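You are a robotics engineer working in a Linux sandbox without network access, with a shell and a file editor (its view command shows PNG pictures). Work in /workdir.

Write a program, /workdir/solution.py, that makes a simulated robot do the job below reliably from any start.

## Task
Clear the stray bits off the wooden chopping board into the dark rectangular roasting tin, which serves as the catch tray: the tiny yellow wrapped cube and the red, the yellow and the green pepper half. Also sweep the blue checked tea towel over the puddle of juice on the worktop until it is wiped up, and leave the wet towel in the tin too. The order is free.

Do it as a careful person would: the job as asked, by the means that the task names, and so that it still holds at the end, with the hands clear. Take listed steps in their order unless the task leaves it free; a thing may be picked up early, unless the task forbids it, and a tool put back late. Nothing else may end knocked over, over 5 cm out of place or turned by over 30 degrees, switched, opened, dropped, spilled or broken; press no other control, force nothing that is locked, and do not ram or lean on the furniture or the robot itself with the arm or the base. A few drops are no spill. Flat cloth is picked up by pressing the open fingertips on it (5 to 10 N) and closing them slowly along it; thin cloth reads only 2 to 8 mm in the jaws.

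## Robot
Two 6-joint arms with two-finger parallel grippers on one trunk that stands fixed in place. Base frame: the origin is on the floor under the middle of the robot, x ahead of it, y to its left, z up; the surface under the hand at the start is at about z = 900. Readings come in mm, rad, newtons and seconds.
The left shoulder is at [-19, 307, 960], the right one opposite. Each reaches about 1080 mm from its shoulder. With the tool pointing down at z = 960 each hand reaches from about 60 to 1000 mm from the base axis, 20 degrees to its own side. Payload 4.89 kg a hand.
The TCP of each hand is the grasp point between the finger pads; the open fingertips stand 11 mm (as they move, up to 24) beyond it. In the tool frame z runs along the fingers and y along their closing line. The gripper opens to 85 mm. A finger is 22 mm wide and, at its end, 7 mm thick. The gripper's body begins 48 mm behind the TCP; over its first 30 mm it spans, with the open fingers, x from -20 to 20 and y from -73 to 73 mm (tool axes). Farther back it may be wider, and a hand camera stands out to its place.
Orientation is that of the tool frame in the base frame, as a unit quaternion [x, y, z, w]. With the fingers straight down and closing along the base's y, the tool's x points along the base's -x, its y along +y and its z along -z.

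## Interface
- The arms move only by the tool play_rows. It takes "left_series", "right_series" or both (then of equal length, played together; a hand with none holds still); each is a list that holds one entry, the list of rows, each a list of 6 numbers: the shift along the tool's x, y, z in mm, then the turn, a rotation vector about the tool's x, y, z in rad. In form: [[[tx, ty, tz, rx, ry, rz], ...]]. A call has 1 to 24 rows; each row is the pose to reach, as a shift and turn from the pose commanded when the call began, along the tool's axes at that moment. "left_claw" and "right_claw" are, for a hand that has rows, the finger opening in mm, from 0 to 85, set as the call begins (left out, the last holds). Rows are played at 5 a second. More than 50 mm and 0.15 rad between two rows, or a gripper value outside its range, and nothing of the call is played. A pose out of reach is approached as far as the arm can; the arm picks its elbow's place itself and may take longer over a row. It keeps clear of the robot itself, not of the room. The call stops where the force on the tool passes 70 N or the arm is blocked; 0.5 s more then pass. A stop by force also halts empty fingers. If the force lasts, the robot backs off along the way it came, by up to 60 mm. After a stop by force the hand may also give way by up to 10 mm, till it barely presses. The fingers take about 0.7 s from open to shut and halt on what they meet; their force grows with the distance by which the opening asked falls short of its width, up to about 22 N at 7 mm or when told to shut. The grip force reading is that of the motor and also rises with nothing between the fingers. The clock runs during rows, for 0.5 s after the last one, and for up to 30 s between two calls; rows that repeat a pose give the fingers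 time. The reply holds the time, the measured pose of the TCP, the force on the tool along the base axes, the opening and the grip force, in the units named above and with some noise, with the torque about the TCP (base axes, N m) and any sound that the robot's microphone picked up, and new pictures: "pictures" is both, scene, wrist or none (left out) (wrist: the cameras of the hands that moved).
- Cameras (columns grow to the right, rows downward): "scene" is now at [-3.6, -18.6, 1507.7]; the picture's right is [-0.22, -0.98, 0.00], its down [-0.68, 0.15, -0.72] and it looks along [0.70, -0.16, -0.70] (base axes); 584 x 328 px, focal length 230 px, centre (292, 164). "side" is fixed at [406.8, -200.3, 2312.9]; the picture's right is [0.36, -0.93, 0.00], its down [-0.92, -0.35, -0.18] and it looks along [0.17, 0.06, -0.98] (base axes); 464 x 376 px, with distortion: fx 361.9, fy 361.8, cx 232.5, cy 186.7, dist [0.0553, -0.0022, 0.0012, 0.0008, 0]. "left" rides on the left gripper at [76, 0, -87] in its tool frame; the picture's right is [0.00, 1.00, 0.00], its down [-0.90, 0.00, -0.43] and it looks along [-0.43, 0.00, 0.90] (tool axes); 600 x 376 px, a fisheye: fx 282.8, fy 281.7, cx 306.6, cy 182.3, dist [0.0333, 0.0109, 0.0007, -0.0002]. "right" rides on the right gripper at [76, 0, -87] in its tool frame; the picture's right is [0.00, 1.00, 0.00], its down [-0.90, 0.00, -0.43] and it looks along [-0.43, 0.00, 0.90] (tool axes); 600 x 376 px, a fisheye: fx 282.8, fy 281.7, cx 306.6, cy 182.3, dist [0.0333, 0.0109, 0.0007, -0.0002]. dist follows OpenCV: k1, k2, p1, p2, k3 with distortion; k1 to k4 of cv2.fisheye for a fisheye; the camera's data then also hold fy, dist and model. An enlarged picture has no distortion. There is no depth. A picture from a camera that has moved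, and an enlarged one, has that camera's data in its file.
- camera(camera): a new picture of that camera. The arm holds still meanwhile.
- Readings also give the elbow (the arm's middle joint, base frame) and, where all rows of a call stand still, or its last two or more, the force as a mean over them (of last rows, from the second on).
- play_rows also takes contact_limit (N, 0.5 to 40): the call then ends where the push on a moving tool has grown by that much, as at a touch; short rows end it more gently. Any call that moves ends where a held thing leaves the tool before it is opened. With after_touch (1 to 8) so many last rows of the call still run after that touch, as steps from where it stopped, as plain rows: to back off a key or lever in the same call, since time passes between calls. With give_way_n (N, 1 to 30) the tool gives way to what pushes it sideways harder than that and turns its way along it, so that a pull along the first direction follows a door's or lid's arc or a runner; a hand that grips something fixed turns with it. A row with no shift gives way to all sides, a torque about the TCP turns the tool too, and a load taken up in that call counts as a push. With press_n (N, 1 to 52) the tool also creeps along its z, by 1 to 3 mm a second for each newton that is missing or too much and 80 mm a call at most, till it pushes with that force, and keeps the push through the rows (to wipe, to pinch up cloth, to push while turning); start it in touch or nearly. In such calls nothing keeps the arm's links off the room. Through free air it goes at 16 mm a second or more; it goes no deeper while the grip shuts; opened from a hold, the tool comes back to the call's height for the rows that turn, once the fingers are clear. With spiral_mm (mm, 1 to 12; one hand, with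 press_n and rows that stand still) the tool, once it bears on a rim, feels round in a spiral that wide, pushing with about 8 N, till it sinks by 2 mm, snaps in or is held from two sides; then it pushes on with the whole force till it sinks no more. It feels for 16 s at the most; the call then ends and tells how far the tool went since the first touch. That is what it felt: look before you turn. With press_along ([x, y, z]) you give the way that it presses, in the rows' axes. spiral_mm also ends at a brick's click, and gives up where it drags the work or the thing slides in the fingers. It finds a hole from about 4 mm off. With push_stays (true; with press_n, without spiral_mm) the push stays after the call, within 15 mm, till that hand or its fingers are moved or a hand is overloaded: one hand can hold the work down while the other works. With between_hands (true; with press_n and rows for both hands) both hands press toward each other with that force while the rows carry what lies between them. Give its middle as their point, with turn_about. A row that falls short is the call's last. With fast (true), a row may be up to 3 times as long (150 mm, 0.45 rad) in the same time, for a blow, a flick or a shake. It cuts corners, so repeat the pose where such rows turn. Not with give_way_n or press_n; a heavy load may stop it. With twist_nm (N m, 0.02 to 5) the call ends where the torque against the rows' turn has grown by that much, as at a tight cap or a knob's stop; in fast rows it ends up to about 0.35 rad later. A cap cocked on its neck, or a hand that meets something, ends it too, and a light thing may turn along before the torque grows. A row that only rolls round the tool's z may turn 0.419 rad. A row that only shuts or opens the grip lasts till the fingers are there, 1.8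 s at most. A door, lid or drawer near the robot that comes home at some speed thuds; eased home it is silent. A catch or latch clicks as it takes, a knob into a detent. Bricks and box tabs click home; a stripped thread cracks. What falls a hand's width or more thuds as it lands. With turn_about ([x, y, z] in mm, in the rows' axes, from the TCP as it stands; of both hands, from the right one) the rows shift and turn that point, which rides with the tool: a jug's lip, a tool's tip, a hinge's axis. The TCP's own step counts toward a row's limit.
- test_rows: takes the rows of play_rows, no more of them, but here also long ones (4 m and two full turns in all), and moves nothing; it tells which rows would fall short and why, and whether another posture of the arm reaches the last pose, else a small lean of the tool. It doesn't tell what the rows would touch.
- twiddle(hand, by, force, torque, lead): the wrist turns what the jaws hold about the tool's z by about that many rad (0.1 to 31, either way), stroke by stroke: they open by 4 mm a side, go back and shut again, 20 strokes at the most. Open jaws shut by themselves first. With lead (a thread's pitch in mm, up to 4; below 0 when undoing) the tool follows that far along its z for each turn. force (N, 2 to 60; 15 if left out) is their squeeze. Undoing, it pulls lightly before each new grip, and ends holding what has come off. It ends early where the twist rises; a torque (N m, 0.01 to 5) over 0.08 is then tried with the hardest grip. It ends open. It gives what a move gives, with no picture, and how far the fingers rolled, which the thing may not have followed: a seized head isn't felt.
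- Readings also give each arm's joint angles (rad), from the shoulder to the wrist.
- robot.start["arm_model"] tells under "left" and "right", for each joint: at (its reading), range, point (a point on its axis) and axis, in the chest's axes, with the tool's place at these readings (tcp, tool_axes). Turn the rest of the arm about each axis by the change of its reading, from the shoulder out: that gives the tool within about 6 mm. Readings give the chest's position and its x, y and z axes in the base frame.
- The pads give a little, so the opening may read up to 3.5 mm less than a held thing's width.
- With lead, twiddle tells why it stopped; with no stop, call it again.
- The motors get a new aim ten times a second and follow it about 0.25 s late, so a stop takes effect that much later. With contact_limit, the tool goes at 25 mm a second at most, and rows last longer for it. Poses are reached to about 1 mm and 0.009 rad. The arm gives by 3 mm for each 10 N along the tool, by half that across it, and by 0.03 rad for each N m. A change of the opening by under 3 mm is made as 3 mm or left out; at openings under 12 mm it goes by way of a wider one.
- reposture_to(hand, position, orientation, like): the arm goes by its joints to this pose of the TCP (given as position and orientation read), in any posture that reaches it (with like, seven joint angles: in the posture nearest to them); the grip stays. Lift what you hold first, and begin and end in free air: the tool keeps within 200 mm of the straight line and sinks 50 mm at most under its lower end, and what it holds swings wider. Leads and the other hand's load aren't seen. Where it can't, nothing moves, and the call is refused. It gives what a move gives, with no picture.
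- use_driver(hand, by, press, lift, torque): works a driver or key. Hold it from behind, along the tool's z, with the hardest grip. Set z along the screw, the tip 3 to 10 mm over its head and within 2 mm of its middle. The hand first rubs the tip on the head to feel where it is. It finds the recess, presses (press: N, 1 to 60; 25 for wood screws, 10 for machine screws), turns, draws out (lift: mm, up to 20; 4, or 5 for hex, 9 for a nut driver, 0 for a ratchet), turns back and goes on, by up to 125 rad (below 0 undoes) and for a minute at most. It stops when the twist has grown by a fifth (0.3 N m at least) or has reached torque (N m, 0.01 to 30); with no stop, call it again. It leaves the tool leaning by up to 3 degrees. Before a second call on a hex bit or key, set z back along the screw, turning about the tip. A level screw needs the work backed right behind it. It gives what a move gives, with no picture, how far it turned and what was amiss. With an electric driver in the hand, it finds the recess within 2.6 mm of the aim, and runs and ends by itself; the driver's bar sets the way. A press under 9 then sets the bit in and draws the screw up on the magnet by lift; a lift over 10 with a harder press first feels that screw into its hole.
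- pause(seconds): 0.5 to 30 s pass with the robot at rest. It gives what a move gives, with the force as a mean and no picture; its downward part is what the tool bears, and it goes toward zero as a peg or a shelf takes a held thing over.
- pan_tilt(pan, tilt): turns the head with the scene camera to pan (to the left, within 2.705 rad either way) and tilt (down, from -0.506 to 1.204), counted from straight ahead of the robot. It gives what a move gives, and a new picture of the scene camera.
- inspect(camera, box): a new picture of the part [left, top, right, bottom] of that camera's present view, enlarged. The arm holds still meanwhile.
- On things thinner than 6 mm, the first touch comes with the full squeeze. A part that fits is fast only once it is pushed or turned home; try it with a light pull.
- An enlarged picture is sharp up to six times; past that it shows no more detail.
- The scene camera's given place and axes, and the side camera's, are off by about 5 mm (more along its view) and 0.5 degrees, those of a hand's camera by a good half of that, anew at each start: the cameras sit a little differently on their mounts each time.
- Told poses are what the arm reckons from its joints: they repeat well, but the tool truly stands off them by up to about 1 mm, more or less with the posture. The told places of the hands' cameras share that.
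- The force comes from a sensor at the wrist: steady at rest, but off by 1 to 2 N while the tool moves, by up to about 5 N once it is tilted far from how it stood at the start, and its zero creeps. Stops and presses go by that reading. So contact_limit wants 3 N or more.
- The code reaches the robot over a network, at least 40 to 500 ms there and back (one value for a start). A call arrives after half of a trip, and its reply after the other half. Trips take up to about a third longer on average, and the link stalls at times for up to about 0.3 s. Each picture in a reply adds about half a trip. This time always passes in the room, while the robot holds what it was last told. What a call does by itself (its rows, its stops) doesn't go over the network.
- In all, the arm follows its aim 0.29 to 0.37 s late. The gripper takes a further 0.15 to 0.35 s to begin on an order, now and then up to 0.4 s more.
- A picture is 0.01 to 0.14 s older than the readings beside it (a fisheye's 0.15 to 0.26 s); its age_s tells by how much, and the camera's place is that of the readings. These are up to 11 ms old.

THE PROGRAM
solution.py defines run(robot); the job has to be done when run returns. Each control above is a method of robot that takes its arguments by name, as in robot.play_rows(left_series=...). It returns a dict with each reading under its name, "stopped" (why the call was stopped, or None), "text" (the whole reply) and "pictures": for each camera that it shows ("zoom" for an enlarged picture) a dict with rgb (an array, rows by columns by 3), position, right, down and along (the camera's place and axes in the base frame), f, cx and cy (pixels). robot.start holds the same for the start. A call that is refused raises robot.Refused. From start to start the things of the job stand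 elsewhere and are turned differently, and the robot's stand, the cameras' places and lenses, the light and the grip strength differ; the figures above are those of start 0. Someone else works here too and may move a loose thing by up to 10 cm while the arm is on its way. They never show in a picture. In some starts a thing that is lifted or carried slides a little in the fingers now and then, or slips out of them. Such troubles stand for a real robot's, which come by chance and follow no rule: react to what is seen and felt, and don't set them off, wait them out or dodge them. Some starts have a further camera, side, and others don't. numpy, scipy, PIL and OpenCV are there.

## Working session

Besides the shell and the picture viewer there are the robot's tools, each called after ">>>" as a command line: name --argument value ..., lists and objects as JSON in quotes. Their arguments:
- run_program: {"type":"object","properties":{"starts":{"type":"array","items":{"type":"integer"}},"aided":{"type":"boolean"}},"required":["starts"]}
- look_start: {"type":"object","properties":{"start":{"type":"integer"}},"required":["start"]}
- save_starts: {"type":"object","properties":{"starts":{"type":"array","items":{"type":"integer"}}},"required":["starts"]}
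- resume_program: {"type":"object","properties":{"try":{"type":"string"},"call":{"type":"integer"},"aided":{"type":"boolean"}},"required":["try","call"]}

Start 0 reads:
t: 0.0
left_position: [387.4, 26.9, 1269.3]
left_orientation: [0.0, 1.0, 0.0, 0.0]
left_contact_force: [0.0, 0.0, 0.0]
left_moment: [0.0, 0.0, 0.0]
left_opening: 85.3
left_grasp_force: 0.0
left_joint angles: [0.611, 0.054, 0.0, 1.187, 1.241, 1.571, 0.611]
left_elbow: [75.0, 400.8, 1384.1]
right_position: [462.7, -315.8, 1235.4]
right_orientation: [-0.001, 1.0, 0.0, -0.001]
right_contact_force: [0.0, 0.0, 0.0]
right_moment: [0.0, 0.0, 0.0]
right_opening: 85.3
right_grasp_force: 0.1
right_joint angles: [-0.075, -0.201, 0.0, 1.51, 1.307, 1.571, -0.075]
right_elbow: [-24.1, -407.1, 1376.9]
chest position: [0.1, 0.2, 960.0]
chest axes: [[1.0, 0.0, 0.0], [0.0, 1.0, 0.0], [0.0, 0.0, 1.0]]
head pan, tilt: [-0.222, 0.771]
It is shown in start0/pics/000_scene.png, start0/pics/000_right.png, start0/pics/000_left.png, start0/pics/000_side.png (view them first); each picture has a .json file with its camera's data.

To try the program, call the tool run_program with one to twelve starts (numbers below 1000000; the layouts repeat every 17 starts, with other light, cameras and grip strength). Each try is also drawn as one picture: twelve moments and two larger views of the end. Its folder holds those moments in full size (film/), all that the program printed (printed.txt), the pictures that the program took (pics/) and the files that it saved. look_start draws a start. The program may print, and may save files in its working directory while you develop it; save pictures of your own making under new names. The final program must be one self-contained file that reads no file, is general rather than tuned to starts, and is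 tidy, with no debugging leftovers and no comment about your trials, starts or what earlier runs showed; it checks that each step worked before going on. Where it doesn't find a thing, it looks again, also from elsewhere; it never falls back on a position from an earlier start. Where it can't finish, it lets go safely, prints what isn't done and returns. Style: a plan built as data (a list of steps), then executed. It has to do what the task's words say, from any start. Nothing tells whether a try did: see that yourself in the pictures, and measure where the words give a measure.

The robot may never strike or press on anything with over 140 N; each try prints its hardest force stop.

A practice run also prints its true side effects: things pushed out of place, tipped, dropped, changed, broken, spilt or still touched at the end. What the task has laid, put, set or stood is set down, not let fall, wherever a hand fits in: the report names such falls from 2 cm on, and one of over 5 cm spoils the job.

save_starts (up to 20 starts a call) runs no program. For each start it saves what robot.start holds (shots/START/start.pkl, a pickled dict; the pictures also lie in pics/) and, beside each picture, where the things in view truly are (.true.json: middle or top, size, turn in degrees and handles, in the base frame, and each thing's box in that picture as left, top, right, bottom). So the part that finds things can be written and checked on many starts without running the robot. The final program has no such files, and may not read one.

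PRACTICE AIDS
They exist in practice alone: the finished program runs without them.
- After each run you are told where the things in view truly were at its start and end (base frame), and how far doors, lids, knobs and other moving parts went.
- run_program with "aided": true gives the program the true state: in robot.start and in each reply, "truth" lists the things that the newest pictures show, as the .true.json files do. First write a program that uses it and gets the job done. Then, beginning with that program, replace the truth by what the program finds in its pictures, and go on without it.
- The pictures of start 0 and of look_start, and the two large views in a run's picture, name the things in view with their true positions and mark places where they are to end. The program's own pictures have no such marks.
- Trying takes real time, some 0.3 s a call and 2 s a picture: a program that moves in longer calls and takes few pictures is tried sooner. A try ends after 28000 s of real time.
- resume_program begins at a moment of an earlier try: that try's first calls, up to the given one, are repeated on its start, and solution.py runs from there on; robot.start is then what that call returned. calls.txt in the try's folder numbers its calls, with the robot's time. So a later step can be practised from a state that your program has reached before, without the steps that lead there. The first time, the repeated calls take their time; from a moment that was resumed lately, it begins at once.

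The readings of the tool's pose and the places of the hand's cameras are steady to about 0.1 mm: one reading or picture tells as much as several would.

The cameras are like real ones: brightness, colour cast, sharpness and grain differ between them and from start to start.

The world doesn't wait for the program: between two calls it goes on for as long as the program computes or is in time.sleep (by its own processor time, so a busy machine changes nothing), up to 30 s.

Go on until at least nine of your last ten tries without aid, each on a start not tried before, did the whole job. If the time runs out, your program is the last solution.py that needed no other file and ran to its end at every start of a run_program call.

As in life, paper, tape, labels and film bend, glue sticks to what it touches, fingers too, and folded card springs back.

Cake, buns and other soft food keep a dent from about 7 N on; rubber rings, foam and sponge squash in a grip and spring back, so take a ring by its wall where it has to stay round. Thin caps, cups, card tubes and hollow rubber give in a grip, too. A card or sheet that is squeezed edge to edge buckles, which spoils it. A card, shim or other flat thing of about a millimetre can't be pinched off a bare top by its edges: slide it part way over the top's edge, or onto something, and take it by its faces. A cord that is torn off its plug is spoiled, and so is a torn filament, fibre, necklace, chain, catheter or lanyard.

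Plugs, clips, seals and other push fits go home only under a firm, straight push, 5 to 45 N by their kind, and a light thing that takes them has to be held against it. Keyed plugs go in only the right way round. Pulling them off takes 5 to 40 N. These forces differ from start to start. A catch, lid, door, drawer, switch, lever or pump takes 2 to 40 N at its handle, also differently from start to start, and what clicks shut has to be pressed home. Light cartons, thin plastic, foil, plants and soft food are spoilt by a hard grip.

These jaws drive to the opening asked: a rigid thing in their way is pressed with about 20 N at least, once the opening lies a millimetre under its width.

```bash
cd /workdir; ls -laR . | head -50; cat start0/pics/*.json; nproc; free -g; python3 -c "import cv2, scipy, numpy; print(cv2.__version__, scipy.__version__, numpy.__version__)"; pip list 2>/dev/null
```

```text
.:
total 16
drwxr-xr-x  4 agent agent 4096 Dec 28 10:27 .
drwxr-xr-x 22 root  root  4096 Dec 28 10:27 ..
drwxr-xr-x  2 agent agent 4096 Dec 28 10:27 pics
drwxr-xr-x  3 agent agent 4096 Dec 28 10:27 start0

./pics:
total 8
drwxr-xr-x 2 agent agent 4096 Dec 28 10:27 .
drwxr-xr-x 4 agent agent 4096 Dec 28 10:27 ..

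./start0:
total 12
drwxr-xr-x 3 agent agent 4096 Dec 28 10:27 .
drwxr-xr-x 4 agent agent 4096 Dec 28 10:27 ..
drwxr-xr-x 2 agent agent 4096 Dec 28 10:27 pics

./start0/pics:
total 1436
drwxr-xr-x 2 agent agent   4096 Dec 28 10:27 .
drwxr-xr-x 3 agent agent   4096 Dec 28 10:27 ..
-rw-r--r-- 1 agent agent    268 Jan  1  1970 000_left.json
-rw-r--r-- 1 agent agent 377040 Jan  1  1970 000_left.png
-rw-r--r-- 1 agent agent    269 Jan  1  1970 000_right.json
-rw-r--r-- 1 agent agent 366712 Jan  1  1970 000_right.png
-rw-r--r-- 1 agent agent    194 Jan  1  1970 000_scene.json
-rw-r--r-- 1 agent agent 358340 Jan  1  1970 000_scene.png
-rw-r--r-- 1 agent agent    274 Jan  1  1970 000_side.json
-rw-r--r-- 1 agent agent 333494 Jan  1  1970 000_side.png
{"position": [312.0, 27.5, 1355.4], "right": [-0.0006, 1.0, 0.0006], "down": [0.9031, 0.0003, 0.4295], "along": [0.4295, 0.0008, -0.9031], "f": 282.8, "cx": 306.6, "cy": 182.3, "fy": 281.7, "dist": [0.0333, 0.0109, 0.0007, -0.0002], "model": "fisheye", "age_s": 0.184}{"position": [386.5, -315.9, 1323.2], "right": [-0.0017, 1.0, -0.0002], "down": [0.9042, 0.0016, 0.427], "along": [0.427, 0.0006, -0.9042], "f": 282.8, "cx": 306.6, "cy": 182.3, "fy": 281.7, "dist": [0.0333, 0.0109, 0.0007, -0.0002], "model": "fisheye", "age_s": 0.204}{"position": [-3.6, -18.6, 1507.7], "right": [-0.2193, -0.9756, 0.0], "down": [-0.6804, 0.153, -0.7167], "along": [0.6993, -0.1572, -0.6974], "f": 229.8, "cx": 292.0, "cy": 164.0, "age_s": 0.03}{"position": [406.8, -200.3, 2312.9], "right": [0.359, -0.9333, 0.0], "down": [-0.9182, -0.3532, -0.1796], "along": [0.1677, 0.0645, -0.9837], "f": 361.9, "cx": 232.5, "cy": 186.7, "fy": 361.8, "dist": [0.0553, -0.0022, 0.0012, 0.0008, 0], "model": "radial", "age_s": 0.077}2
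               total        used        free      shared  buff/cache   available
Mem:               3           0           3           0           0           3
Swap:              0           0           0
4.12.0 1.16.1 2.3.5
```

View /workdir/start0/pics/000_scene.png

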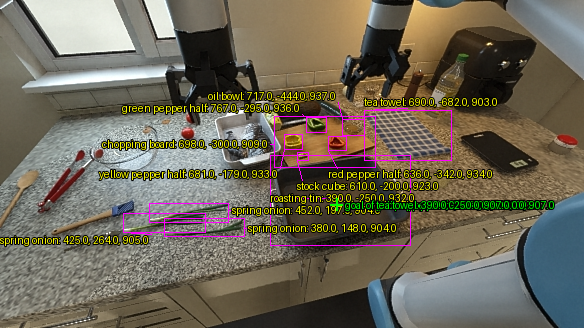

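View /workdir/start0/pics/000_right.png

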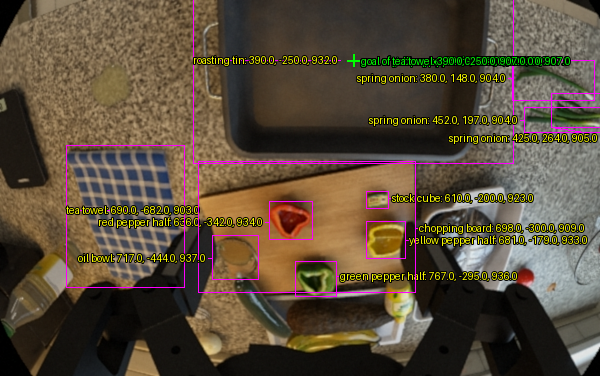

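View /workdir/start0/pics/000_left.png

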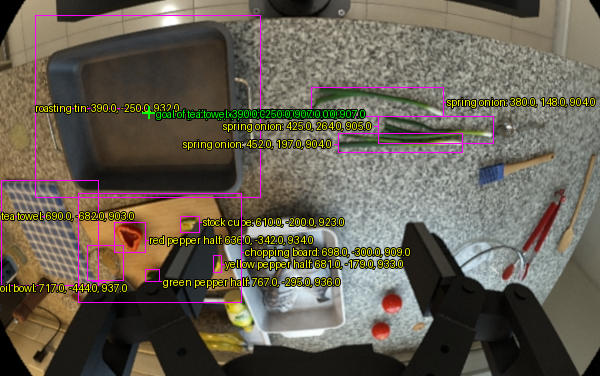

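View /workdir/start0/pics/000_side.png

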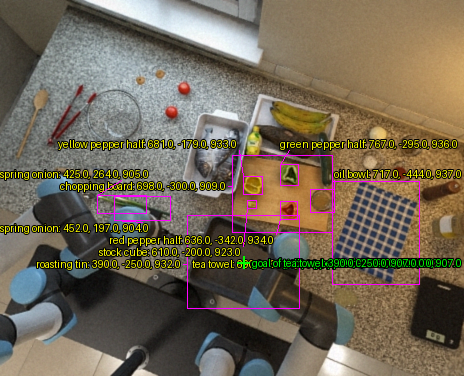

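>>> save_starts --starts '[0,1,2,3,4,5,6,7,8,9,10,11,12,13,14,15,16]'

```text
shots/0: start.pkl, pics/000_scene.true.json, pics/000_right.true.json, pics/000_left.true.json, pics/000_side.true.json
shots/1: start.pkl, pics/000_scene.true.json, pics/000_right.true.json, pics/000_left.true.json, pics/000_side.true.json
shots/2: start.pkl, pics/000_scene.true.json, pics/000_right.true.json, pics/000_left.true.json, pics/000_side.true.json
shots/3: start.pkl, pics/000_scene.true.json, pics/000_right.true.json, pics/000_left.true.json, pics/000_side.true.json
shots/4: start.pkl, pics/000_scene.true.json, pics/000_right.true.json, pics/000_left.true.json, pics/000_side.true.json
shots/5: start.pkl, pics/000_scene.true.json, pics/000_right.true.json, pics/000_left.true.json, pics/000_side.true.json
shots/6: start.pkl, pics/000_scene.true.json, pics/000_right.true.json, pics/000_left.true.json, pics/000_side.true.json
shots/7: start.pkl, pics/000_scene.true.json, pics/000_right.true.json, pics/000_left.true.json, pics/000_side.true.json
shots/8: start.pkl, pics/000_scene.true.json, pics/000_right.true.json, pics/000_left.true.json, pics/000_side.true.json
shots/9: start.pkl, pics/000_scene.true.json, pics/000_right.true.json, pics/000_left.true.json, pics/000_side.true.json
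shots/10: start.pkl, pics/000_scene.true.json, pics/000_right.true.json, pics/000_left.true.json, pics/000_side.true.json
shots/11: start.pkl, pics/000_scene.true.json, pics/000_right.true.json, pics/000_left.true.json, pics/000_side.true.json
shots/12: start.pkl, pics/000_scene.true.json, pics/000_right.true.json, pics/000_left.true.json, pics/000_side.true.json
shots/13: start.pkl, pics/000_scene.true.json, pics/000_right.true.json, pics/000_left.true.json, pics/000_side.true.json
shots/14: start.pkl, pics/000_scene.true.json, pics/000_right.true.json, pics/000_left.true.json, pics/000_side.true.json
shots/15: start.pkl, pics/000_scene.true.json, pics/000_right.true.json, pics/000_left.true.json, pics/000_side.true.json
shots/16: start.pkl, pics/000_scene.true.json, pics/000_right.true.json, pics/000_left.true.json, pics/000_side.true.json
```

```bash
cd /workdir; ls -R shots/0 shots/1; cat shots/0/pics/000_right.true.json; echo; cat shots/0/pics/000_scene.true.json; python3 -c "
import pickle
d=pickle.load(open('shots/0/start.pkl','rb'))
for k,v in d.items():
    if k=='pictures':
        for c,p in v.items(): print(c,{a:(b.shape if a=='rgb' else b) for a,b in p.items()})
    else: print(k,repr(v))
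"
```

```text
shots/0:
pics
start.pkl

shots/0/pics:
000_left.json
000_left.png
000_left.true.json
000_right.json
000_right.png
000_right.true.json
000_scene.json
000_scene.png
000_scene.true.json
000_side.json
000_side.png
000_side.true.json

shots/1:
pics
start.pkl

shots/1/pics:
000_left.json
000_left.png
000_left.true.json
000_right.json
000_right.png
000_right.true.json
000_scene.json
000_scene.png
000_scene.true.json
000_side.json
000_side.png
000_side.true.json
{"time_s": 0.0, "things": [{"name": "green pepper half", "centre": [767.0, -295.0, 936.0], "size": [89.0, 70.0, 36.0], "yaw": -148.0, "tilt": 0, "foot_top_z": [918.0, 954.0], "box": [295, 261, 336, 296]}, {"name": "roasting tin", "centre": [390.0, -250.0, 932.0], "size": [400.0, 270.0, 65.0], "yaw": -90.0, "tilt": 0, "foot_top_z": [900.0, 965.0], "handles": [[390.0, -53.0, 962.0], [390.0, -447.0, 962.0]], "box": [193, -42, 513, 163]}, {"name": "red pepper half", "centre": [636.0, -342.0, 934.0], "size": [66.0, 63.0, 31.0], "yaw": -148.0, "tilt": 0, "foot_top_z": [918.0, 949.0], "box": [269, 201, 312, 239]}, {"name": "yellow pepper half", "centre": [681.0, -179.0, 933.0], "size": [67.0, 73.0, 31.0], "yaw": -90.0, "tilt": 0, "foot_top_z": [918.0, 949.0], "box": [366, 221, 405, 258]}, {"name": "stock cube", "centre": [610.0, -200.0, 923.0], "size": [33.0, 24.0, 11.0], "yaw": -80.0, "tilt": 0, "foot_top_z": [918.0, 929.0], "box": [366, 191, 388, 208]}, {"name": "tea towel", "centre": [690.0, -682.0, 903.0], "corners": [[856.0, -570.0, 901.0], [529.0, -559.0, 901.0], [522.0, -787.0, 902.0], [853.0, -802.0, 901.0]], "top_z": 916.0, "own_corners": [[853.0, -802.0, 901.0], [851.0, -797.0, 903.0], [844.0, -798.0, 904.0], [840.0, -797.0, 906.0]], "lies_open": 0.26, "box": [66, 145, 184, 287]}, {"name": "spring onion",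 "centre": [380.0, 148.0, 904.0], "size": [227.0, 40.0, 8.0], "yaw": -90.0, "tilt": 11, "foot_top_z": [894.0, 915.0], "box": [512, 60, 594, 100]}, {"name": "chopping board", "centre": [698.0, -300.0, 909.0], "size": [367.0, 248.0, 18.0], "yaw": -78.0, "tilt": 0, "foot_top_z": [900.0, 918.0], "box": [198, 161, 415, 292]}, {"name": "spring onion", "centre": [452.0, 197.0, 904.0], "size": [230.0, 26.0, 9.0], "yaw": -90.0, "tilt": 4, "foot_top_z": [899.0, 910.0], "box": [524, 107, 601, 132]}, {"name": "oil bowl", "centre": [717.0, -444.0, 937.0], "size": [87.0, 87.0, 38.0], "yaw": -90.0, "tilt": 0, "foot_top_z": [918.0, 956.0], "box": [212, 235, 258, 279]}, {"name": "spring onion", "centre": [425.0, 264.0, 905.0], "size": [227.0, 39.0, 10.0], "yaw": -90.0, "tilt": 0, "foot_top_z": [900.0, 910.0], "box": [551, 93, 618, 127]}]}
{"time_s": 0.0, "things": [{"name": "green pepper half", "centre": [767.0, -295.0, 936.0], "size": [89.0, 70.0, 36.0], "yaw": -148.0, "tilt": 0, "foot_top_z": [918.0, 954.0], "box": [306, 117, 326, 132]}, {"name": "roasting tin", "centre": [390.0, -250.0, 932.0], "size": [400.0, 270.0, 65.0], "yaw": -90.0, "tilt": 0, "foot_top_z": [900.0, 965.0], "handles": [[390.0, -53.0, 962.0], [390.0, -447.0, 962.0]], "box": [270, 155, 410, 245]}, {"name": "red pepper half", "centre": [636.0, -342.0, 934.0], "size": [66.0, 63.0, 31.0], "yaw": -148.0, "tilt": 0, "foot_top_z": [918.0, 949.0], "box": [328, 136, 346, 150]}, {"name": "yellow pepper half", "centre": [681.0, -179.0, 933.0], "size": [67.0, 73.0, 31.0], "yaw": -90.0, "tilt": 0, "foot_top_z": [918.0, 949.0], "box": [284, 134, 302, 149]}, {"name": "stock cube", "centre": [610.0, -200.0, 923.0], "size": [33.0, 24.0, 11.0], "yaw": -80.0, "tilt": 0, "foot_top_z": [918.0, 929.0], "box": [297, 152, 308, 160]}, {"name":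 "tea towel", "centre": [690.0, -682.0, 903.0], "corners": [[856.0, -570.0, 901.0], [529.0, -559.0, 901.0], [522.0, -787.0, 902.0], [853.0, -802.0, 901.0]], "top_z": 916.0, "own_corners": [[853.0, -802.0, 901.0], [851.0, -797.0, 903.0], [844.0, -798.0, 904.0], [840.0, -797.0, 906.0]], "lies_open": 0.26, "box": [364, 110, 451, 160]}, {"name": "spring onion", "centre": [380.0, 148.0, 904.0], "size": [227.0, 40.0, 8.0], "yaw": -90.0, "tilt": 11, "foot_top_z": [894.0, 915.0], "box": [164, 218, 244, 236]}, {"name": "chopping board", "centre": [698.0, -300.0, 909.0], "size": [367.0, 248.0, 18.0], "yaw": -78.0, "tilt": 0, "foot_top_z": [900.0, 918.0], "box": [274, 116, 375, 167]}, {"name": "spring onion", "centre": [452.0, 197.0, 904.0], "size": [230.0, 26.0, 9.0], "yaw": -90.0, "tilt": 4, "foot_top_z": [899.0, 910.0], "box": [149, 203, 228, 222]}, {"name": "oil bowl", "centre": [717.0, -444.0, 937.0], "size": [87.0, 87.0, 38.0], "yaw": -90.0, "tilt": 0, "foot_top_z": [918.0, 956.0], "box": [342, 119, 364, 135]}, {"name": "spring onion", "centre": [425.0, 264.0, 905.0], "size": [227.0, 39.0, 10.0], "yaw": -90.0, "tilt": 0, "foot_top_z": [900.0, 910.0], "box": [123, 213, 205, 232]}]}stopped None
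text 't: 0.0\nleft_position: [387.4, 26.9, 1269.3]\nleft_orientation: [0.0, 1.0, 0.0, 0.0]\nleft_contact_force: [0.0, 0.0, 0.0]\nleft_moment: [0.0, 0.0, 0.0]\nleft_opening: 85.3\nleft_grasp_force: 0.0\nleft_joint angles: [0.611, 0.054, 0.0, 1.187, 1.241, 1.571, 0.611]\nleft_elbow: [75.0, 400.8, 1384.1]\nright_position: [462.7, -315.8, 1235.4]\nright_orientation: [-0.001, 1.0, 0.0, -0.001]\nright_contact_force: [0.0, 0.0, 0.0]\nright_moment: [0.0, 0.0, 0.0]\nright_opening: 85.3\nright_grasp_force: 0.1\nright_joint angles: [-0.075, -0.201, 0.0, 1.51, 1.307, 1.571, -0.075]\nright_elbow: [-24.1, -407.1, 1376.9]\nchest position: [0.1, 0.2, 960.0]\nchest axes: [[1.0, 0.0, 0.0], [0.0, 1.0, 0.0], [0.0, 0.0, 1.0]]\nhead pan, tilt: [-0.222, 0.771]'
t 0.0
left_position [387.4, 26.9, 1269.3]
left_orientation [0.0, 1.0, 0.0, 0.0]
left_contact_force [0.0, 0.0, 0.0]
left_moment [0.0, 0.0, 0.0]
left_opening 85.3
left_grasp_force 0.0
left_joint angles [0.611, 0.054, 0.0, 1.187, 1.241, 1.571, 0.611]
left_elbow [75.0, 400.8, 1384.1]
right_position [462.7, -315.8, 1235.4]
right_orientation [-0.001, 1.0, 0.0, -0.001]
right_contact_force [0.0, 0.0, 0.0]
right_moment [0.0, 0.0, 0.0]
right_opening 85.3
right_grasp_force 0.1
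right_joint angles [-0.075, -0.201, 0.0, 1.51, 1.307, 1.571, -0.075]
right_elbow [-24.1, -407.1, 1376.9]
chest position [0.1, 0.2, 960.0]
chest axes [[1.0, 0.0, 0.0], [0.0, 1.0, 0.0], [0.0, 0.0, 1.0]]
head pan, tilt [-0.222, 0.771]
scene {'position': array([  -3.6,  -18.6, 1507.7]), 'right': array([-0.2193, -0.9756,  0.    ]), 'down': array([-0.6804,  0.153 , -0.7167]), 'along': array([ 0.6993, -0.1572, -0.6974]), 'f': 229.8, 'cx': 292.0, 'cy': 164.0, 'age_s': 0.03, 'rgb': (328, 584, 3)}
right {'position': array([ 386.5, -315.9, 1323.2]), 'right': array([-1.7e-03,  1.0e+00, -2.0e-04]), 'down': array([0.9042, 0.0016, 0.427 ]), 'along': array([ 4.270e-01,  6.000e-04, -9.042e-01]), 'f': 282.8, 'cx': 306.6, 'cy': 182.3, 'fy': 281.7, 'dist': array([ 0.0333,  0.0109,  0.0007, -0.0002]), 'model': 'fisheye', 'age_s': 0.204, 'rgb': (376, 600, 3)}
left {'position': array([ 312. ,   27.5, 1355.4]), 'right': array([-6.e-04,  1.e+00,  6.e-04]), 'down': array([9.031e-01, 3.000e-04, 4.295e-01]), 'along': array([ 4.295e-01,  8.000e-04, -9.031e-01]), 'f': 282.8, 'cx': 306.6, 'cy': 182.3, 'fy': 281.7, 'dist': array([ 0.0333,  0.0109,  0.0007, -0.0002]), 'model': 'fisheye', 'age_s': 0.184, 'rgb': (376, 600, 3)}
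side {'position': array([ 406.8, -200.3, 2312.9]), 'right': array([ 0.359 , -0.9333,  0.    ]), 'down': array([-0.9182, -0.3532, -0.1796]), 'along': array([ 0.1677,  0.0645, -0.9837]), 'f': 361.9, 'cx': 232.5, 'cy': 186.7, 'fy': 361.8, 'dist': array([ 0.0553, -0.0022,  0.0012,  0.0008,  0.    ]), 'model': 'radial', 'age_s': 0.077, 'rgb': (376, 464, 3)}
arm_model {'left': {'at': [0.61139, 0.05358, 0.0, 1.18735, 1.24128, 1.57115, 0.61156], 'range': [[-2.96706, 2.96706], [-1.65806, 1.95477], [0.0, 0.0], [0.03491, 2.86234], [-1.15192, 4.76475], [-2.96706, 2.96706], [-3.05433, 3.05433]], 'point': [[60.0, 420.0, 0.0], [-19.2, 307.0, 0.0], [-19.2, 307.0, 0.0], [74.6, 401.2, 424.4], [378.3, 188.3, 551.3], [305.4, 84.3, 551.3], [387.4, 26.9, 451.4]], 'axis': [[0.0, 0.0, -1.0], [0.574, 0.8188, 0.0], [0.0, 0.0, 0.0], [0.574, 0.8188, 0.0], [-0.574, -0.8188, 0.0], [0.8188, -0.574, 0.0003], [-0.0005, -0.0001, 1.0]], 'slides': [False, False, False, False, False, False, False], 'tcp': [387.4, 26.9, 309.3], 'tool_axes': [[-1.0, -0.0002, -0.0005], [-0.0002, 1.0, 0.0001], [0.0005, 0.0001, -1.0]]}, 'right': {'at': [-0.0747, -0.20001, 0.0, 1.50988, 1.30795, 1.57132, -0.07592], 'range': [[-2.96706, 2.96706], [-1.65806, 1.95477], [0.0, 0.0], [0.03491, 2.86234], [-1.15192, 4.76475], [-2.96706, 2.96706], [-3.05433, 3.05433]], 'point': [[60.0, -420.0, 0.0], [70.3, -282.4, 0.0], [70.3, -282.4, 0.0], [-23.7, -406.7, 416.5], [354.0, -435.0, 517.7], [363.5, -308.3, 517.7], [463.0, -315.8, 417.5]], 'axis': [[0.0, 0.0, 1.0], [0.0746, 0.9972, 0.0], [0.0, 0.0, 0.0], [0.0746, 0.9972, 0.0], [-0.0746, -0.9972, 0.0], [-0.9972, 0.0746, 0.0019], [-0.002, -0.0005, -1.0]], 'slides': [False, False, False, False, False, False, False], 'tcp': [462.7, -315.9, 275.4], 'tool_axes': [[-1.0, -0.0013, 0.002], [-0.0013, 1.0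, -0.0004], [-0.002, -0.0005, -1.0]]}}
```

```bash
cd /workdir; mkdir -p dev; cat > dev/summ.py <<'E'
import pickle,json,glob,sys
import numpy as np
def truth(s):
    T={}
    for f in sorted(glob.glob(f'shots/{s}/pics/*.true.json')):
        for t in json.load(open(f))['things']:
            T[(t['name'],tuple(t['centre']))]=t
    return list(T.values())
if __name__=='__main__':
  for s in range(17):
    d=pickle.load(open(f'shots/{s}/start.pkl','rb'))
    print('==',s,d['left_position'],d['right_position'],d['left_orientation'],d['right_orientation'],d['head pan, tilt'],list(d['pictures']),d['chest position'])
    for t in sorted(truth(s),key=lambda t:t['name']):
        if t['name']=='spring onion': continue
        print('   ',t['name'],t['centre'],t.get('size'),t.get('yaw'),t.get('tilt'),t.get('foot_top_z'),t.get('corners',''),t.get('top_z',''))
E
python3 dev/summ.py
```

```text
== 0 [387.4, 26.9, 1269.3] [462.7, -315.8, 1235.4] [0.0, 1.0, 0.0, 0.0] [-0.001, 1.0, 0.0, -0.001] [-0.222, 0.771] ['scene', 'right', 'left', 'side'] [0.1, 0.2, 960.0]
    chopping board [698.0, -300.0, 909.0] [367.0, 248.0, 18.0] -78.0 0 [900.0, 918.0]  
    green pepper half [767.0, -295.0, 936.0] [89.0, 70.0, 36.0] -148.0 0 [918.0, 954.0]  
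    oil bowl [717.0, -444.0, 937.0] [87.0, 87.0, 38.0] -90.0 0 [918.0, 956.0]  
    red pepper half [636.0, -342.0, 934.0] [66.0, 63.0, 31.0] -148.0 0 [918.0, 949.0]  
    roasting tin [390.0, -250.0, 932.0] [400.0, 270.0, 65.0] -90.0 0 [900.0, 965.0]  
    stock cube [610.0, -200.0, 923.0] [33.0, 24.0, 11.0] -80.0 0 [918.0, 929.0]  
    tea towel [690.0, -682.0, 903.0] None None None None [[856.0, -570.0, 901.0], [529.0, -559.0, 901.0], [522.0, -787.0, 902.0], [853.0, -802.0, 901.0]] 916.0
    yellow pepper half [681.0, -179.0, 933.0] [67.0, 73.0, 31.0] -90.0 0 [918.0, 949.0]  
== 1 [379.6, 80.1, 1254.4] [510.1, -312.7, 1243.7] [0.0, 1.0, 0.0, 0.0] [0.0, 1.0, 0.0, 0.0] [-0.117, 0.974] ['scene', 'right', 'left', 'side'] [-0.1, 0.0, 959.9]
    chopping board [698.0, -300.0, 909.0] [367.0, 248.0, 18.0] -78.0 0 [900.0, 918.0]  
    green pepper half [776.0, -237.0, 936.0] [89.0, 70.0, 36.0] 97.0 0 [918.0, 954.0]  
    oil bowl [717.0, -444.0, 937.0] [87.0, 87.0, 38.0] -90.0 0 [918.0, 956.0]  
    red pepper half [680.0, -310.0, 934.0] [66.0, 63.0, 31.0] -97.0 0 [918.0, 949.0]  
    roasting tin [390.0, -250.0, 932.0] [400.0, 270.0, 65.0] -90.0 0 [900.0, 965.0]  
    stock cube [612.0, -167.0, 923.0] [33.0, 24.0, 11.0] -97.0 0 [918.0, 929.0]  
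    tea towel [690.0, -682.0, 903.0] None None None None [[856.0, -571.0, 901.0], [529.0, -559.0, 901.0], [522.0, -787.0, 902.0], [853.0, -802.0, 901.0]] 916.0
    yellow pepper half [681.0, -179.0, 933.0] [67.0, 73.0, 31.0] -90.0 0 [918.0, 949.0]  
== 2 [383.9, 56.9, 1206.0] [464.0, -314.4, 1257.8] [0.0, 1.0, 0.0, 0.0] [0.0, 1.0, 0.0, 0.0] [-0.108, 0.967] ['scene', 'right', 'left', 'side'] [0.1, -0.1, 959.9]
    chopping board [698.0, -250.0, 909.0] [367.0, 248.0, 18.0] -78.0 0 [900.0, 918.0]  
    green pepper half [769.0, -227.0, 936.0] [89.0, 70.0, 36.0] 174.0 0 [918.0, 954.0]  
    oil bowl [717.0, -394.0, 937.0] [87.0, 87.0, 38.0] -90.0 0 [918.0, 956.0]  
    red pepper half [635.0, -250.0, 934.0] [66.0, 63.0, 31.0] 135.0 0 [918.0, 949.0]  
    roasting tin [390.0, -200.0, 932.0] [400.0, 270.0, 65.0] -90.0 0 [900.0, 965.0]  
    sea bream [712.0, -2.0, 920.0] None None None None [[822.0, -14.0, 917.0], [805.0, 9.0, 912.0], [625.0, 30.0, 917.0], [655.0, -31.0, 924.0]] 938.0
    sea bream [725.0, 90.0, 919.0] None None None None [[799.0, 76.0, 914.0], [819.0, 110.0, 914.0], [665.0, 99.0, 921.0], [646.0, 56.0, 910.0]] 937.0
    stock cube [644.0, -343.0, 923.0] [33.0, 24.0, 11.0] 73.0 0 [918.0, 929.0]  
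    tea towel [690.0, -632.0, 903.0] None None None None [[856.0, -520.0, 901.0], [529.0, -509.0, 901.0], [522.0, -737.0, 902.0], [853.0, -752.0, 901.0]] 916.0
    yellow pepper half [588.0, -153.0, 933.0] [67.0, 73.0, 31.0] 2.0 0 [918.0, 949.0]  
== 3 [384.7, 50.6, 1192.1] [437.5, -350.7, 1244.8] [0.0, 1.0, 0.0, 0.0] [0.0, 1.0, 0.0, 0.0] [-0.159, 0.764] ['scene', 'right', 'left', 'side'] [-0.0, 0.1, 960.0]
    chopping board [698.0, -300.0, 909.0] [367.0, 248.0, 18.0] -78.0 0 [900.0, 918.0]  
    green pepper half [767.0, -295.0, 936.0] [89.0, 70.0, 36.0] -148.0 0 [918.0, 954.0]  
    oil bowl [717.0, -444.0, 937.0] [87.0, 87.0, 38.0] -90.0 0 [918.0, 956.0]  
    red pepper half [625.0, -319.0, 934.0] [66.0, 63.0, 31.0] 31.0 0 [918.0, 949.0]  
    roasting tin [390.0, -250.0, 932.0] [400.0, 270.0, 65.0] -90.0 0 [900.0, 965.0]  
    sea bream [725.0, 40.0, 919.0] None None None None [[799.0, 26.0, 914.0], [819.0, 60.0, 914.0], [665.0, 49.0, 921.0], [646.0, 6.0, 910.0]] 937.0
    sea bream [712.0, -52.0, 920.0] None None None None [[822.0, -64.0, 917.0], [805.0, -41.0, 912.0], [625.0, -20.0, 917.0], [655.0, -81.0, 924.0]] 938.0
    stock cube [644.0, -439.0, 923.0] [33.0, 24.0, 11.0] 101.0 0 [918.0, 929.0]  
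    tea towel [690.0, -682.0, 903.0] None None None None [[856.0, -570.0, 901.0], [529.0, -559.0, 901.0], [522.0, -787.0, 902.0], [853.0, -802.0, 901.0]] 916.0
    yellow pepper half [593.0, -198.0, 933.0] [67.0, 73.0, 31.0] -86.0 0 [918.0, 949.0]  
== 4 [474.1, 10.8, 1179.5] [406.9, -386.0, 1271.2] [0.0, 1.0, 0.0, 0.0] [0.0, 1.0, 0.0, 0.002] [-0.152, 0.855] ['scene', 'right', 'left', 'side'] [0.0, -0.1, 960.1]
    baking dish [745.0, -4.0, 931.0] [208.0, 345.0, 62.0] -82.0 0 [900.0, 962.0]  
    green pepper half [767.0, -295.0, 936.0] [89.0, 70.0, 36.0] -148.0 0 [918.0, 954.0]  
    lemon juice bottle [841.0, -124.0, 946.0] [57.0, 57.0, 107.0] -79.0 85 [906.0, 986.0]  
    red pepper half [617.0, -335.0, 934.0] [66.0, 63.0, 31.0] -97.0 0 [918.0, 949.0]  
    roasting tin [390.0, -250.0, 932.0] [400.0, 270.0, 65.0] -90.0 0 [900.0, 965.0]  
    sea bream [712.0, -52.0, 920.0] None None None None [[822.0, -64.0, 917.0], [805.0, -41.0, 912.0], [625.0, -20.0, 917.0], [655.0, -81.0, 924.0]] 938.0
    sea bream [725.0, 40.0, 919.0] None None None None [[799.0, 26.0, 914.0], [819.0, 60.0, 914.0], [665.0, 49.0, 921.0], [646.0, 6.0, 910.0]] 937.0
    stock cube [578.0, -242.0, 923.0] [33.0, 24.0, 11.0] 17.0 0 [918.0, 929.0]  
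    tea towel [690.0, -682.0, 903.0] None None None None [[856.0, -570.0, 901.0], [529.0, -559.0, 901.0], [522.0, -787.0, 902.0], [853.0, -802.0, 901.0]] 916.0
    top sea bream [787.0, -24.0, 928.0] None None None None [[877.0, -25.0, 912.0], [680.0, -12.0, 931.0], [680.0, -20.0, 935.0], [861.0, -54.0, 917.0]] 949.0
    yellow pepper half [681.0, -179.0, 933.0] [67.0, 73.0, 31.0] -90.0 0 [918.0, 949.0]  
== 5 [385.7, 44.7, 1279.4] [439.4, -348.1, 1193.9] [0.0, 1.0, 0.0, 0.0] [0.0, 1.0, 0.0, 0.001] [-0.15, 0.827] ['scene', 'right', 'left', 'side'] [0.1, 0.0, 960.0]
    chopping board [698.0, -300.0, 909.0] [367.0, 248.0, 18.0] -78.0 0 [900.0, 918.0]  
    green pepper half [767.0, -295.0, 936.0] [89.0, 70.0, 36.0] -148.0 0 [918.0, 954.0]  
    oil bowl [717.0, -444.0, 937.0] [87.0, 87.0, 38.0] -90.0 0 [918.0, 956.0]  
    red pepper half [621.0, -319.0, 934.0] [66.0, 63.0, 31.0] 145.0 0 [918.0, 949.0]  
    roasting tin [390.0, -250.0, 932.0] [400.0, 270.0, 65.0] -90.0 0 [900.0, 965.0]  
    stock cube [630.0, -485.0, 923.0] [33.0, 24.0, 11.0] 109.0 0 [918.0, 929.0]  
    tea towel [690.0, -682.0, 903.0] None None None None [[856.0, -570.0, 901.0], [529.0, -559.0, 901.0], [522.0, -787.0, 902.0], [853.0, -802.0, 901.0]] 916.0
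    yellow pepper half [681.0, -179.0, 933.0] [67.0, 73.0, 31.0] -90.0 0 [918.0, 949.0]  
== 6 [385.4, 44.5, 1278.3] [449.0, -437.8, 1282.3] [0.001, 1.0, 0.0, 0.0] [-0.001, 1.0, 0.0, 0.0] [-0.077, 0.789] ['scene', 'right', 'left', 'side'] [-0.0, -0.0, 959.9]
    green pepper half [767.0, -295.0, 936.0] [89.0, 70.0, 36.0] -148.0 0 [918.0, 954.0]  
    oil bowl [717.0, -444.0, 937.0] [87.0, 87.0, 38.0] -90.0 0 [918.0, 956.0]  
    red pepper half [638.0, -280.0, 934.0] [66.0, 63.0, 31.0] 95.0 0 [918.0, 949.0]  
    roasting tin [390.0, -250.0, 932.0] [400.0, 270.0, 65.0] -90.0 0 [900.0, 965.0]  
    stock cube [639.0, -354.0, 923.0] [33.0, 24.0, 11.0] -45.0 0 [918.0, 929.0]  
    tea towel [690.0, -682.0, 903.0] None None None None [[856.0, -570.0, 901.0], [529.0, -559.0, 901.0], [522.0, -787.0, 902.0], [853.0, -802.0, 901.0]] 916.0
    yellow pepper half [596.0, -188.0, 933.0] [67.0, 73.0, 31.0] -89.0 0 [918.0, 949.0]  
== 7 [383.2, 60.6, 1285.6] [524.2, -507.6, 1188.9] [0.0, 1.0, 0.0, 0.0] [0.0, 1.0, 0.001, 0.0] [-0.168, 0.777] ['scene', 'right', 'left', 'side'] [0.0, -0.0, 960.0]
    chopping board [698.0, -300.0, 909.0] [367.0, 248.0, 18.0] -78.0 0 [900.0, 918.0]  
    green pepper half [767.0, -295.0, 936.0] [89.0, 70.0, 36.0] -148.0 0 [918.0, 954.0]  
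    oil bowl [717.0, -444.0, 937.0] [87.0, 87.0, 38.0] -90.0 0 [918.0, 956.0]  
    red pepper half [627.0, -335.0, 934.0] [66.0, 63.0, 31.0] -122.0 0 [918.0, 949.0]  
    roasting tin [390.0, -250.0, 932.0] [400.0, 270.0, 65.0] -90.0 0 [900.0, 965.0]  
    stock cube [636.0, -458.0, 923.0] [33.0, 24.0, 11.0] -168.0 0 [918.0, 929.0]  
    tea towel [690.0, -682.0, 903.0] None None None None [[856.0, -571.0, 901.0], [529.0, -559.0, 901.0], [522.0, -787.0, 902.0], [853.0, -802.0, 901.0]] 916.0
    wrapped cucumber [876.0, -409.0, 937.0] [244.0, 49.0, 54.0] -158.0 0 [910.0, 964.0]  
    yellow pepper half [651.0, -200.0, 933.0] [67.0, 73.0, 31.0] 116.0 0 [918.0, 949.0]  
== 8 [387.1, -25.0, 1184.7] [543.3, -560.9, 1213.6] [0.0, 1.0, 0.0, 0.0] [0.001, 1.0, 0.0, 0.0] [-0.173, 0.747] ['scene', 'right', 'left', 'side'] [-0.0, 0.0, 960.0]
    chopping board [748.0, -400.0, 909.0] [367.0, 248.0, 18.0] -78.0 0 [900.0, 918.0]  
    green pepper half [817.0, -395.0, 936.0] [89.0, 70.0, 36.0] -148.0 0 [918.0, 954.0]  
    oil bowl [767.0, -545.0, 937.0] [87.0, 87.0, 38.0] -90.0 0 [918.0, 956.0]  
    red pepper half [690.0, -431.0, 934.0] [66.0, 63.0, 31.0] -149.0 0 [918.0, 949.0]  
    roasting tin [436.0, -349.0, 932.0] [400.0, 270.0, 65.0] -90.0 0 [900.0, 965.0]  
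    stock cube [665.0, -343.0, 923.0] [33.0, 24.0, 11.0] -127.0 0 [918.0, 929.0]  
    tea towel [740.0, -782.0, 903.0] None None None None [[906.0, -671.0, 901.0], [578.0, -659.0, 901.0], [572.0, -887.0, 902.0], [903.0, -902.0, 901.0]] 916.0
    yellow pepper half [776.0, -284.0, 933.0] [67.0, 73.0, 31.0] 176.0 0 [918.0, 949.0]  
== 9 [386.8, 31.4, 1194.5] [495.8, -480.9, 1241.7] [0.0, 1.0, 0.0, 0.0] [0.001, 1.0, 0.0, -0.001] [-0.168, 0.859] ['scene', 'right', 'left', 'side'] [-0.0, -0.1, 960.0]
    chopping board [698.0, -300.0, 909.0] [367.0, 248.0, 18.0] -78.0 0 [900.0, 918.0]  
    green pepper half [767.0, -295.0, 936.0] [89.0, 70.0, 36.0] -148.0 0 [918.0, 954.0]  
    oil bowl [717.0, -444.0, 937.0] [87.0, 87.0, 38.0] -90.0 0 [918.0, 956.0]  
    red pepper half [609.0, -315.0, 934.0] [66.0, 63.0, 31.0] -171.0 0 [918.0, 949.0]  
    roasting tin [390.0, -250.0, 932.0] [400.0, 270.0, 65.0] -90.0 0 [900.0, 965.0]  
    sea bream [712.0, -52.0, 920.0] None None None None [[822.0, -64.0, 917.0], [805.0, -41.0, 912.0], [625.0, -20.0, 917.0], [655.0, -81.0, 924.0]] 938.0
    sea bream [725.0, 40.0, 919.0] None None None None [[799.0, 26.0, 914.0], [819.0, 60.0, 914.0], [665.0, 49.0, 921.0], [646.0, 6.0, 910.0]] 937.0
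    stock cube [677.0, -244.0, 923.0] [33.0, 24.0, 11.0] -1.0 0 [918.0, 929.0]  
    tea towel [690.0, -682.0, 903.0] None None None None [[856.0, -570.0, 901.0], [529.0, -559.0, 901.0], [522.0, -787.0, 902.0], [853.0, -802.0, 901.0]] 916.0
    yellow pepper half [681.0, -179.0, 933.0] [67.0, 73.0, 31.0] -90.0 0 [918.0, 949.0]  
== 10 [387.1, 32.0, 1193.1] [522.3, -454.2, 1240.7] [0.0, 1.0, 0.0, 0.001] [0.0, 1.0, 0.0, 0.0] [-0.054, 0.777] ['scene', 'right', 'left', 'side'] [-0.1, 0.1, 960.2]
    chopping board [698.0, -250.0, 909.0] [367.0, 248.0, 18.0] -78.0 0 [900.0, 918.0]  
    green pepper half [767.0, -245.0, 936.0] [89.0, 70.0, 36.0] -148.0 0 [918.0, 954.0]  
    oil bowl [717.0, -394.0, 937.0] [87.0, 87.0, 38.0] -90.0 0 [918.0, 956.0]  
    red pepper half [626.0, -223.0, 934.0] [66.0, 63.0, 31.0] -46.0 0 [918.0, 949.0]  
    roasting tin [369.0, -293.0, 932.0] [400.0, 270.0, 65.0] -89.0 0 [900.0, 965.0]  
    sea bream [712.0, -2.0, 920.0] None None None None [[822.0, -14.0, 917.0], [805.0, 9.0, 912.0], [625.0, 30.0, 917.0], [655.0, -31.0, 924.0]] 938.0
    sea bream [725.0, 90.0, 919.0] None None None None [[799.0, 76.0, 914.0], [819.0, 110.0, 914.0], [665.0, 99.0, 921.0], [646.0, 56.0, 910.0]] 937.0
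    stock cube [620.0, -358.0, 923.0] [33.0, 24.0, 11.0] -131.0 0 [918.0, 929.0]  
    tea towel [690.0, -632.0, 903.0] None None None None [[856.0, -521.0, 901.0], [529.0, -509.0, 901.0], [522.0, -737.0, 902.0], [853.0, -752.0, 901.0]] 916.0
    yellow pepper half [681.0, -129.0, 933.0] [67.0, 73.0, 31.0] -90.0 0 [918.0, 949.0]  
== 11 [386.6, 32.7, 1193.6] [455.4, -406.4, 1231.9] [0.0, 1.0, 0.0, 0.0] [0.0, 1.0, -0.001, 0.0] [-0.183, 0.817] ['scene', 'right', 'left', 'side'] [-0.1, -0.0, 960.1]
    chopping board [698.0, -300.0, 909.0] [367.0, 248.0, 18.0] -78.0 0 [900.0, 918.0]  
    green pepper half [767.0, -295.0, 936.0] [89.0, 70.0, 36.0] -148.0 0 [918.0, 954.0]  
    oil bowl [717.0, -444.0, 937.0] [87.0, 87.0, 38.0] -90.0 0 [918.0, 956.0]  
    red pepper half [640.0, -333.0, 934.0] [66.0, 63.0, 31.0] -10.0 0 [918.0, 949.0]  
    roasting tin [374.0, -229.0, 932.0] [400.0, 270.0, 65.0] -86.0 0 [900.0, 965.0]  
    sea bream [712.0, -52.0, 920.0] None None None None [[822.0, -64.0, 917.0], [805.0, -41.0, 912.0], [625.0, -20.0, 917.0], [655.0, -81.0, 924.0]] 938.0
    sea bream [725.0, 40.0, 919.0] None None None None [[799.0, 26.0, 914.0], [819.0, 60.0, 914.0], [665.0, 49.0, 921.0], [646.0, 6.0, 910.0]] 937.0
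    stock cube [630.0, -410.0, 923.0] [33.0, 24.0, 11.0] -90.0 0 [918.0, 929.0]  
    tea towel [690.0, -682.0, 903.0] None None None None [[856.0, -571.0, 901.0], [529.0, -559.0, 901.0], [522.0, -787.0, 902.0], [853.0, -802.0, 901.0]] 916.0
    yellow pepper half [681.0, -179.0, 933.0] [67.0, 73.0, 31.0] -90.0 0 [918.0, 949.0]  
== 12 [382.7, 64.5, 1245.3] [561.4, -511.1, 1192.0] [-0.001, 1.0, 0.0, 0.0] [0.0, 1.0, 0.0, 0.0] [-0.204, 0.899] ['scene', 'right', 'left', 'side'] [0.2, -0.1, 960.0]
    chopping board [698.0, -300.0, 909.0] [367.0, 248.0, 18.0] -78.0 0 [900.0, 918.0]  
    green pepper half [767.0, -295.0, 936.0] [89.0, 70.0, 36.0] -148.0 0 [918.0, 954.0]  
    oil bowl [717.0, -444.0, 937.0] [87.0, 87.0, 38.0] -90.0 0 [918.0, 956.0]  
    red pepper half [614.0, -265.0, 934.0] [66.0, 63.0, 31.0] -90.0 0 [918.0, 949.0]  
    roasting tin [390.0, -250.0, 932.0] [400.0, 270.0, 65.0] -90.0 0 [900.0, 965.0]  
    stock cube [669.0, -339.0, 923.0] [33.0, 24.0, 11.0] -27.0 0 [918.0, 929.0]  
    tea towel [690.0, -682.0, 903.0] None None None None [[856.0, -571.0, 901.0], [529.0, -559.0, 901.0], [522.0, -787.0, 902.0], [853.0, -802.0, 901.0]] 916.0
    wrapped cucumber [876.0, -409.0, 937.0] [244.0, 49.0, 54.0] -158.0 0 [910.0, 964.0]  
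    yellow pepper half [703.0, -186.0, 933.0] [67.0, 73.0, 31.0] -88.0 0 [918.0, 949.0]  
== 13 [387.8, 12.8, 1215.2] [365.0, -425.9, 1261.0] [0.0, 1.0, 0.0, 0.0] [0.004, 1.0, 0.001, -0.002] [-0.138, 0.737] ['scene', 'right', 'left', 'side'] [0.0, 0.1, 959.9]
    green pepper half [817.0, -395.0, 936.0] [89.0, 70.0, 36.0] -148.0 0 [918.0, 954.0]  
    red pepper half [687.0, -377.0, 934.0] [66.0, 63.0, 31.0] -96.0 0 [918.0, 949.0]  
    roasting tin [413.0, -293.0, 932.0] [400.0, 270.0, 65.0] 87.0 0 [900.0, 965.0]  
    stock cube [658.0, -467.0, 923.0] [33.0, 24.0, 11.0] -22.0 0 [918.0, 929.0]  
    tea towel [740.0, -782.0, 903.0] None None None None [[906.0, -670.0, 901.0], [579.0, -659.0, 901.0], [572.0, -887.0, 902.0], [903.0, -902.0, 901.0]] 916.0
    teaspoon [460.0, 350.0, 907.0] [140.0, 29.0, 14.0] -82.0 0 [900.0, 914.0]  
    yellow pepper half [752.0, -281.0, 933.0] [67.0, 73.0, 31.0] 91.0 0 [918.0, 949.0]  
== 14 [472.1, 47.1, 1156.2] [452.9, -330.7, 1242.0] [0.0, 1.0, 0.0, 0.0] [0.0, 1.0, 0.001, 0.001] [-0.19, 0.948] ['scene', 'right', 'left', 'side'] [0.1, 0.3, 959.9]
    baking dish [745.0, -4.0, 931.0] [208.0, 345.0, 62.0] -82.0 0 [900.0, 962.0]  
    chopping board [698.0, -300.0, 909.0] [367.0, 248.0, 18.0] -78.0 0 [900.0, 918.0]  
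    green pepper half [772.0, -252.0, 936.0] [89.0, 70.0, 36.0] 87.0 0 [918.0, 954.0]  
    oil bowl [717.0, -444.0, 937.0] [87.0, 87.0, 38.0] -90.0 0 [918.0, 956.0]  
    red pepper half [590.0, -205.0, 934.0] [66.0, 63.0, 31.0] 170.0 0 [918.0, 949.0]  
    roasting tin [390.0, -250.0, 932.0] [400.0, 270.0, 65.0] -90.0 0 [900.0, 965.0]  
    sea bream [725.0, 40.0, 919.0] None None None None [[799.0, 26.0, 914.0], [819.0, 60.0, 914.0], [665.0, 49.0, 921.0], [646.0, 6.0, 910.0]] 937.0
    sea bream [712.0, -52.0, 920.0] None None None None [[822.0, -64.0, 917.0], [805.0, -41.0, 912.0], [625.0, -20.0, 917.0], [655.0, -81.0, 924.0]] 938.0
    stock cube [632.0, -477.0, 923.0] [33.0, 24.0, 11.0] 53.0 0 [918.0, 929.0]  
    tea towel [690.0, -682.0, 903.0] None None None None [[856.0, -570.0, 901.0], [529.0, -559.0, 901.0], [522.0, -787.0, 902.0], [853.0, -802.0, 901.0]] 916.0
    top sea bream [787.0, -24.0, 928.0] None None None None [[877.0, -25.0, 912.0], [680.0, -12.0, 931.0], [680.0, -20.0, 935.0], [861.0, -54.0, 917.0]] 949.0
    yellow pepper half [679.0, -233.0, 933.0] [67.0, 73.0, 31.0] -5.0 0 [918.0, 949.0]  
== 15 [382.7, 65.1, 1283.9] [443.4, -343.0, 1276.1] [0.0, 1.0, 0.0, 0.0] [0.0, 1.0, 0.0, 0.001] [-0.19, 0.747] ['scene', 'right', 'left', 'side'] [-0.0, 0.2, 960.0]
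    chopping board [698.0, -300.0, 909.0] [367.0, 248.0, 18.0] -78.0 0 [900.0, 918.0]  
    green pepper half [767.0, -295.0, 936.0] [89.0, 70.0, 36.0] -148.0 0 [918.0, 954.0]  
    oil bowl [717.0, -444.0, 937.0] [87.0, 87.0, 38.0] -90.0 0 [918.0, 956.0]  
    red pepper half [601.0, -264.0, 934.0] [66.0, 63.0, 31.0] 93.0 0 [918.0, 949.0]  
    roasting tin [390.0, -250.0, 932.0] [400.0, 270.0, 65.0] -90.0 0 [900.0, 965.0]  
    stock cube [648.0, -372.0, 923.0] [33.0, 24.0, 11.0] 171.0 0 [918.0, 929.0]  
    tea towel [690.0, -682.0, 903.0] None None None None [[856.0, -570.0, 901.0], [529.0, -559.0, 901.0], [522.0, -787.0, 902.0], [853.0, -802.0, 901.0]] 916.0
    yellow pepper half [681.0, -179.0, 933.0] [67.0, 73.0, 31.0] -90.0 0 [918.0, 949.0]  
== 16 [388.6, 6.7, 1194.1] [429.5, -360.8, 1276.2] [-0.001, 1.0, 0.001, 0.0] [0.0, 1.0, -0.001, -0.001] [-0.175, 0.749] ['scene', 'right', 'left', 'side'] [-0.1, 0.1, 960.2]
    green pepper half [817.0, -295.0, 936.0] [89.0, 70.0, 36.0] -148.0 0 [918.0, 954.0]  
    red pepper half [665.0, -300.0, 934.0] [66.0, 63.0, 31.0] -57.0 0 [918.0, 949.0]  
    roasting tin [436.0, -250.0, 932.0] [400.0, 270.0, 65.0] -90.0 0 [900.0, 965.0]  
    stock cube [686.0, -479.0, 923.0] [33.0, 24.0, 11.0] -5.0 0 [918.0, 929.0]  
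    tea towel [740.0, -682.0, 903.0] None None None None [[906.0, -571.0, 901.0], [579.0, -559.0, 901.0], [572.0, -787.0, 902.0], [903.0, -802.0, 901.0]] 916.0
    yellow pepper half [649.0, -190.0, 933.0] [67.0, 73.0, 31.0] 82.0 0 [918.0, 949.0]  
```

```bash
cd /workdir; cat > dev/mont.py <<'E'
import pickle,sys,cv2,numpy as np
def mont(ims,cols):
    h=max(i.shape[0] for i in ims); w=max(i.shape[1] for i in ims)
    rows=(len(ims)+cols-1)//cols
    M=np.zeros((rows*h,cols*w,3),np.uint8)
    for k,i in enumerate(ims):
        M[k//cols*h:k//cols*h+i.shape[0],k%cols*w:k%cols*w+i.shape[1]]=i
    return M
if __name__=='__main__':
  for cam in ['scene','right']:
    ims=[]
    for s in range(17):
        d=pickle.load(open(f'shots/{s}/start.pkl','rb'))
        i=d['pictures'][cam]['rgb'][:,:,::-1].copy()
        cv2.putText(i,str(s),(5,20),0,0.7,(0,255,255),2)
        ims.append(i)
    cv2.imwrite(f'dev/m_{cam}_a.png',mont(ims[:9],3))
    cv2.imwrite(f'dev/m_{cam}_b.png',mont(ims[9:],3))
E
python3 dev/mont.py
```

```text
(no output)
```

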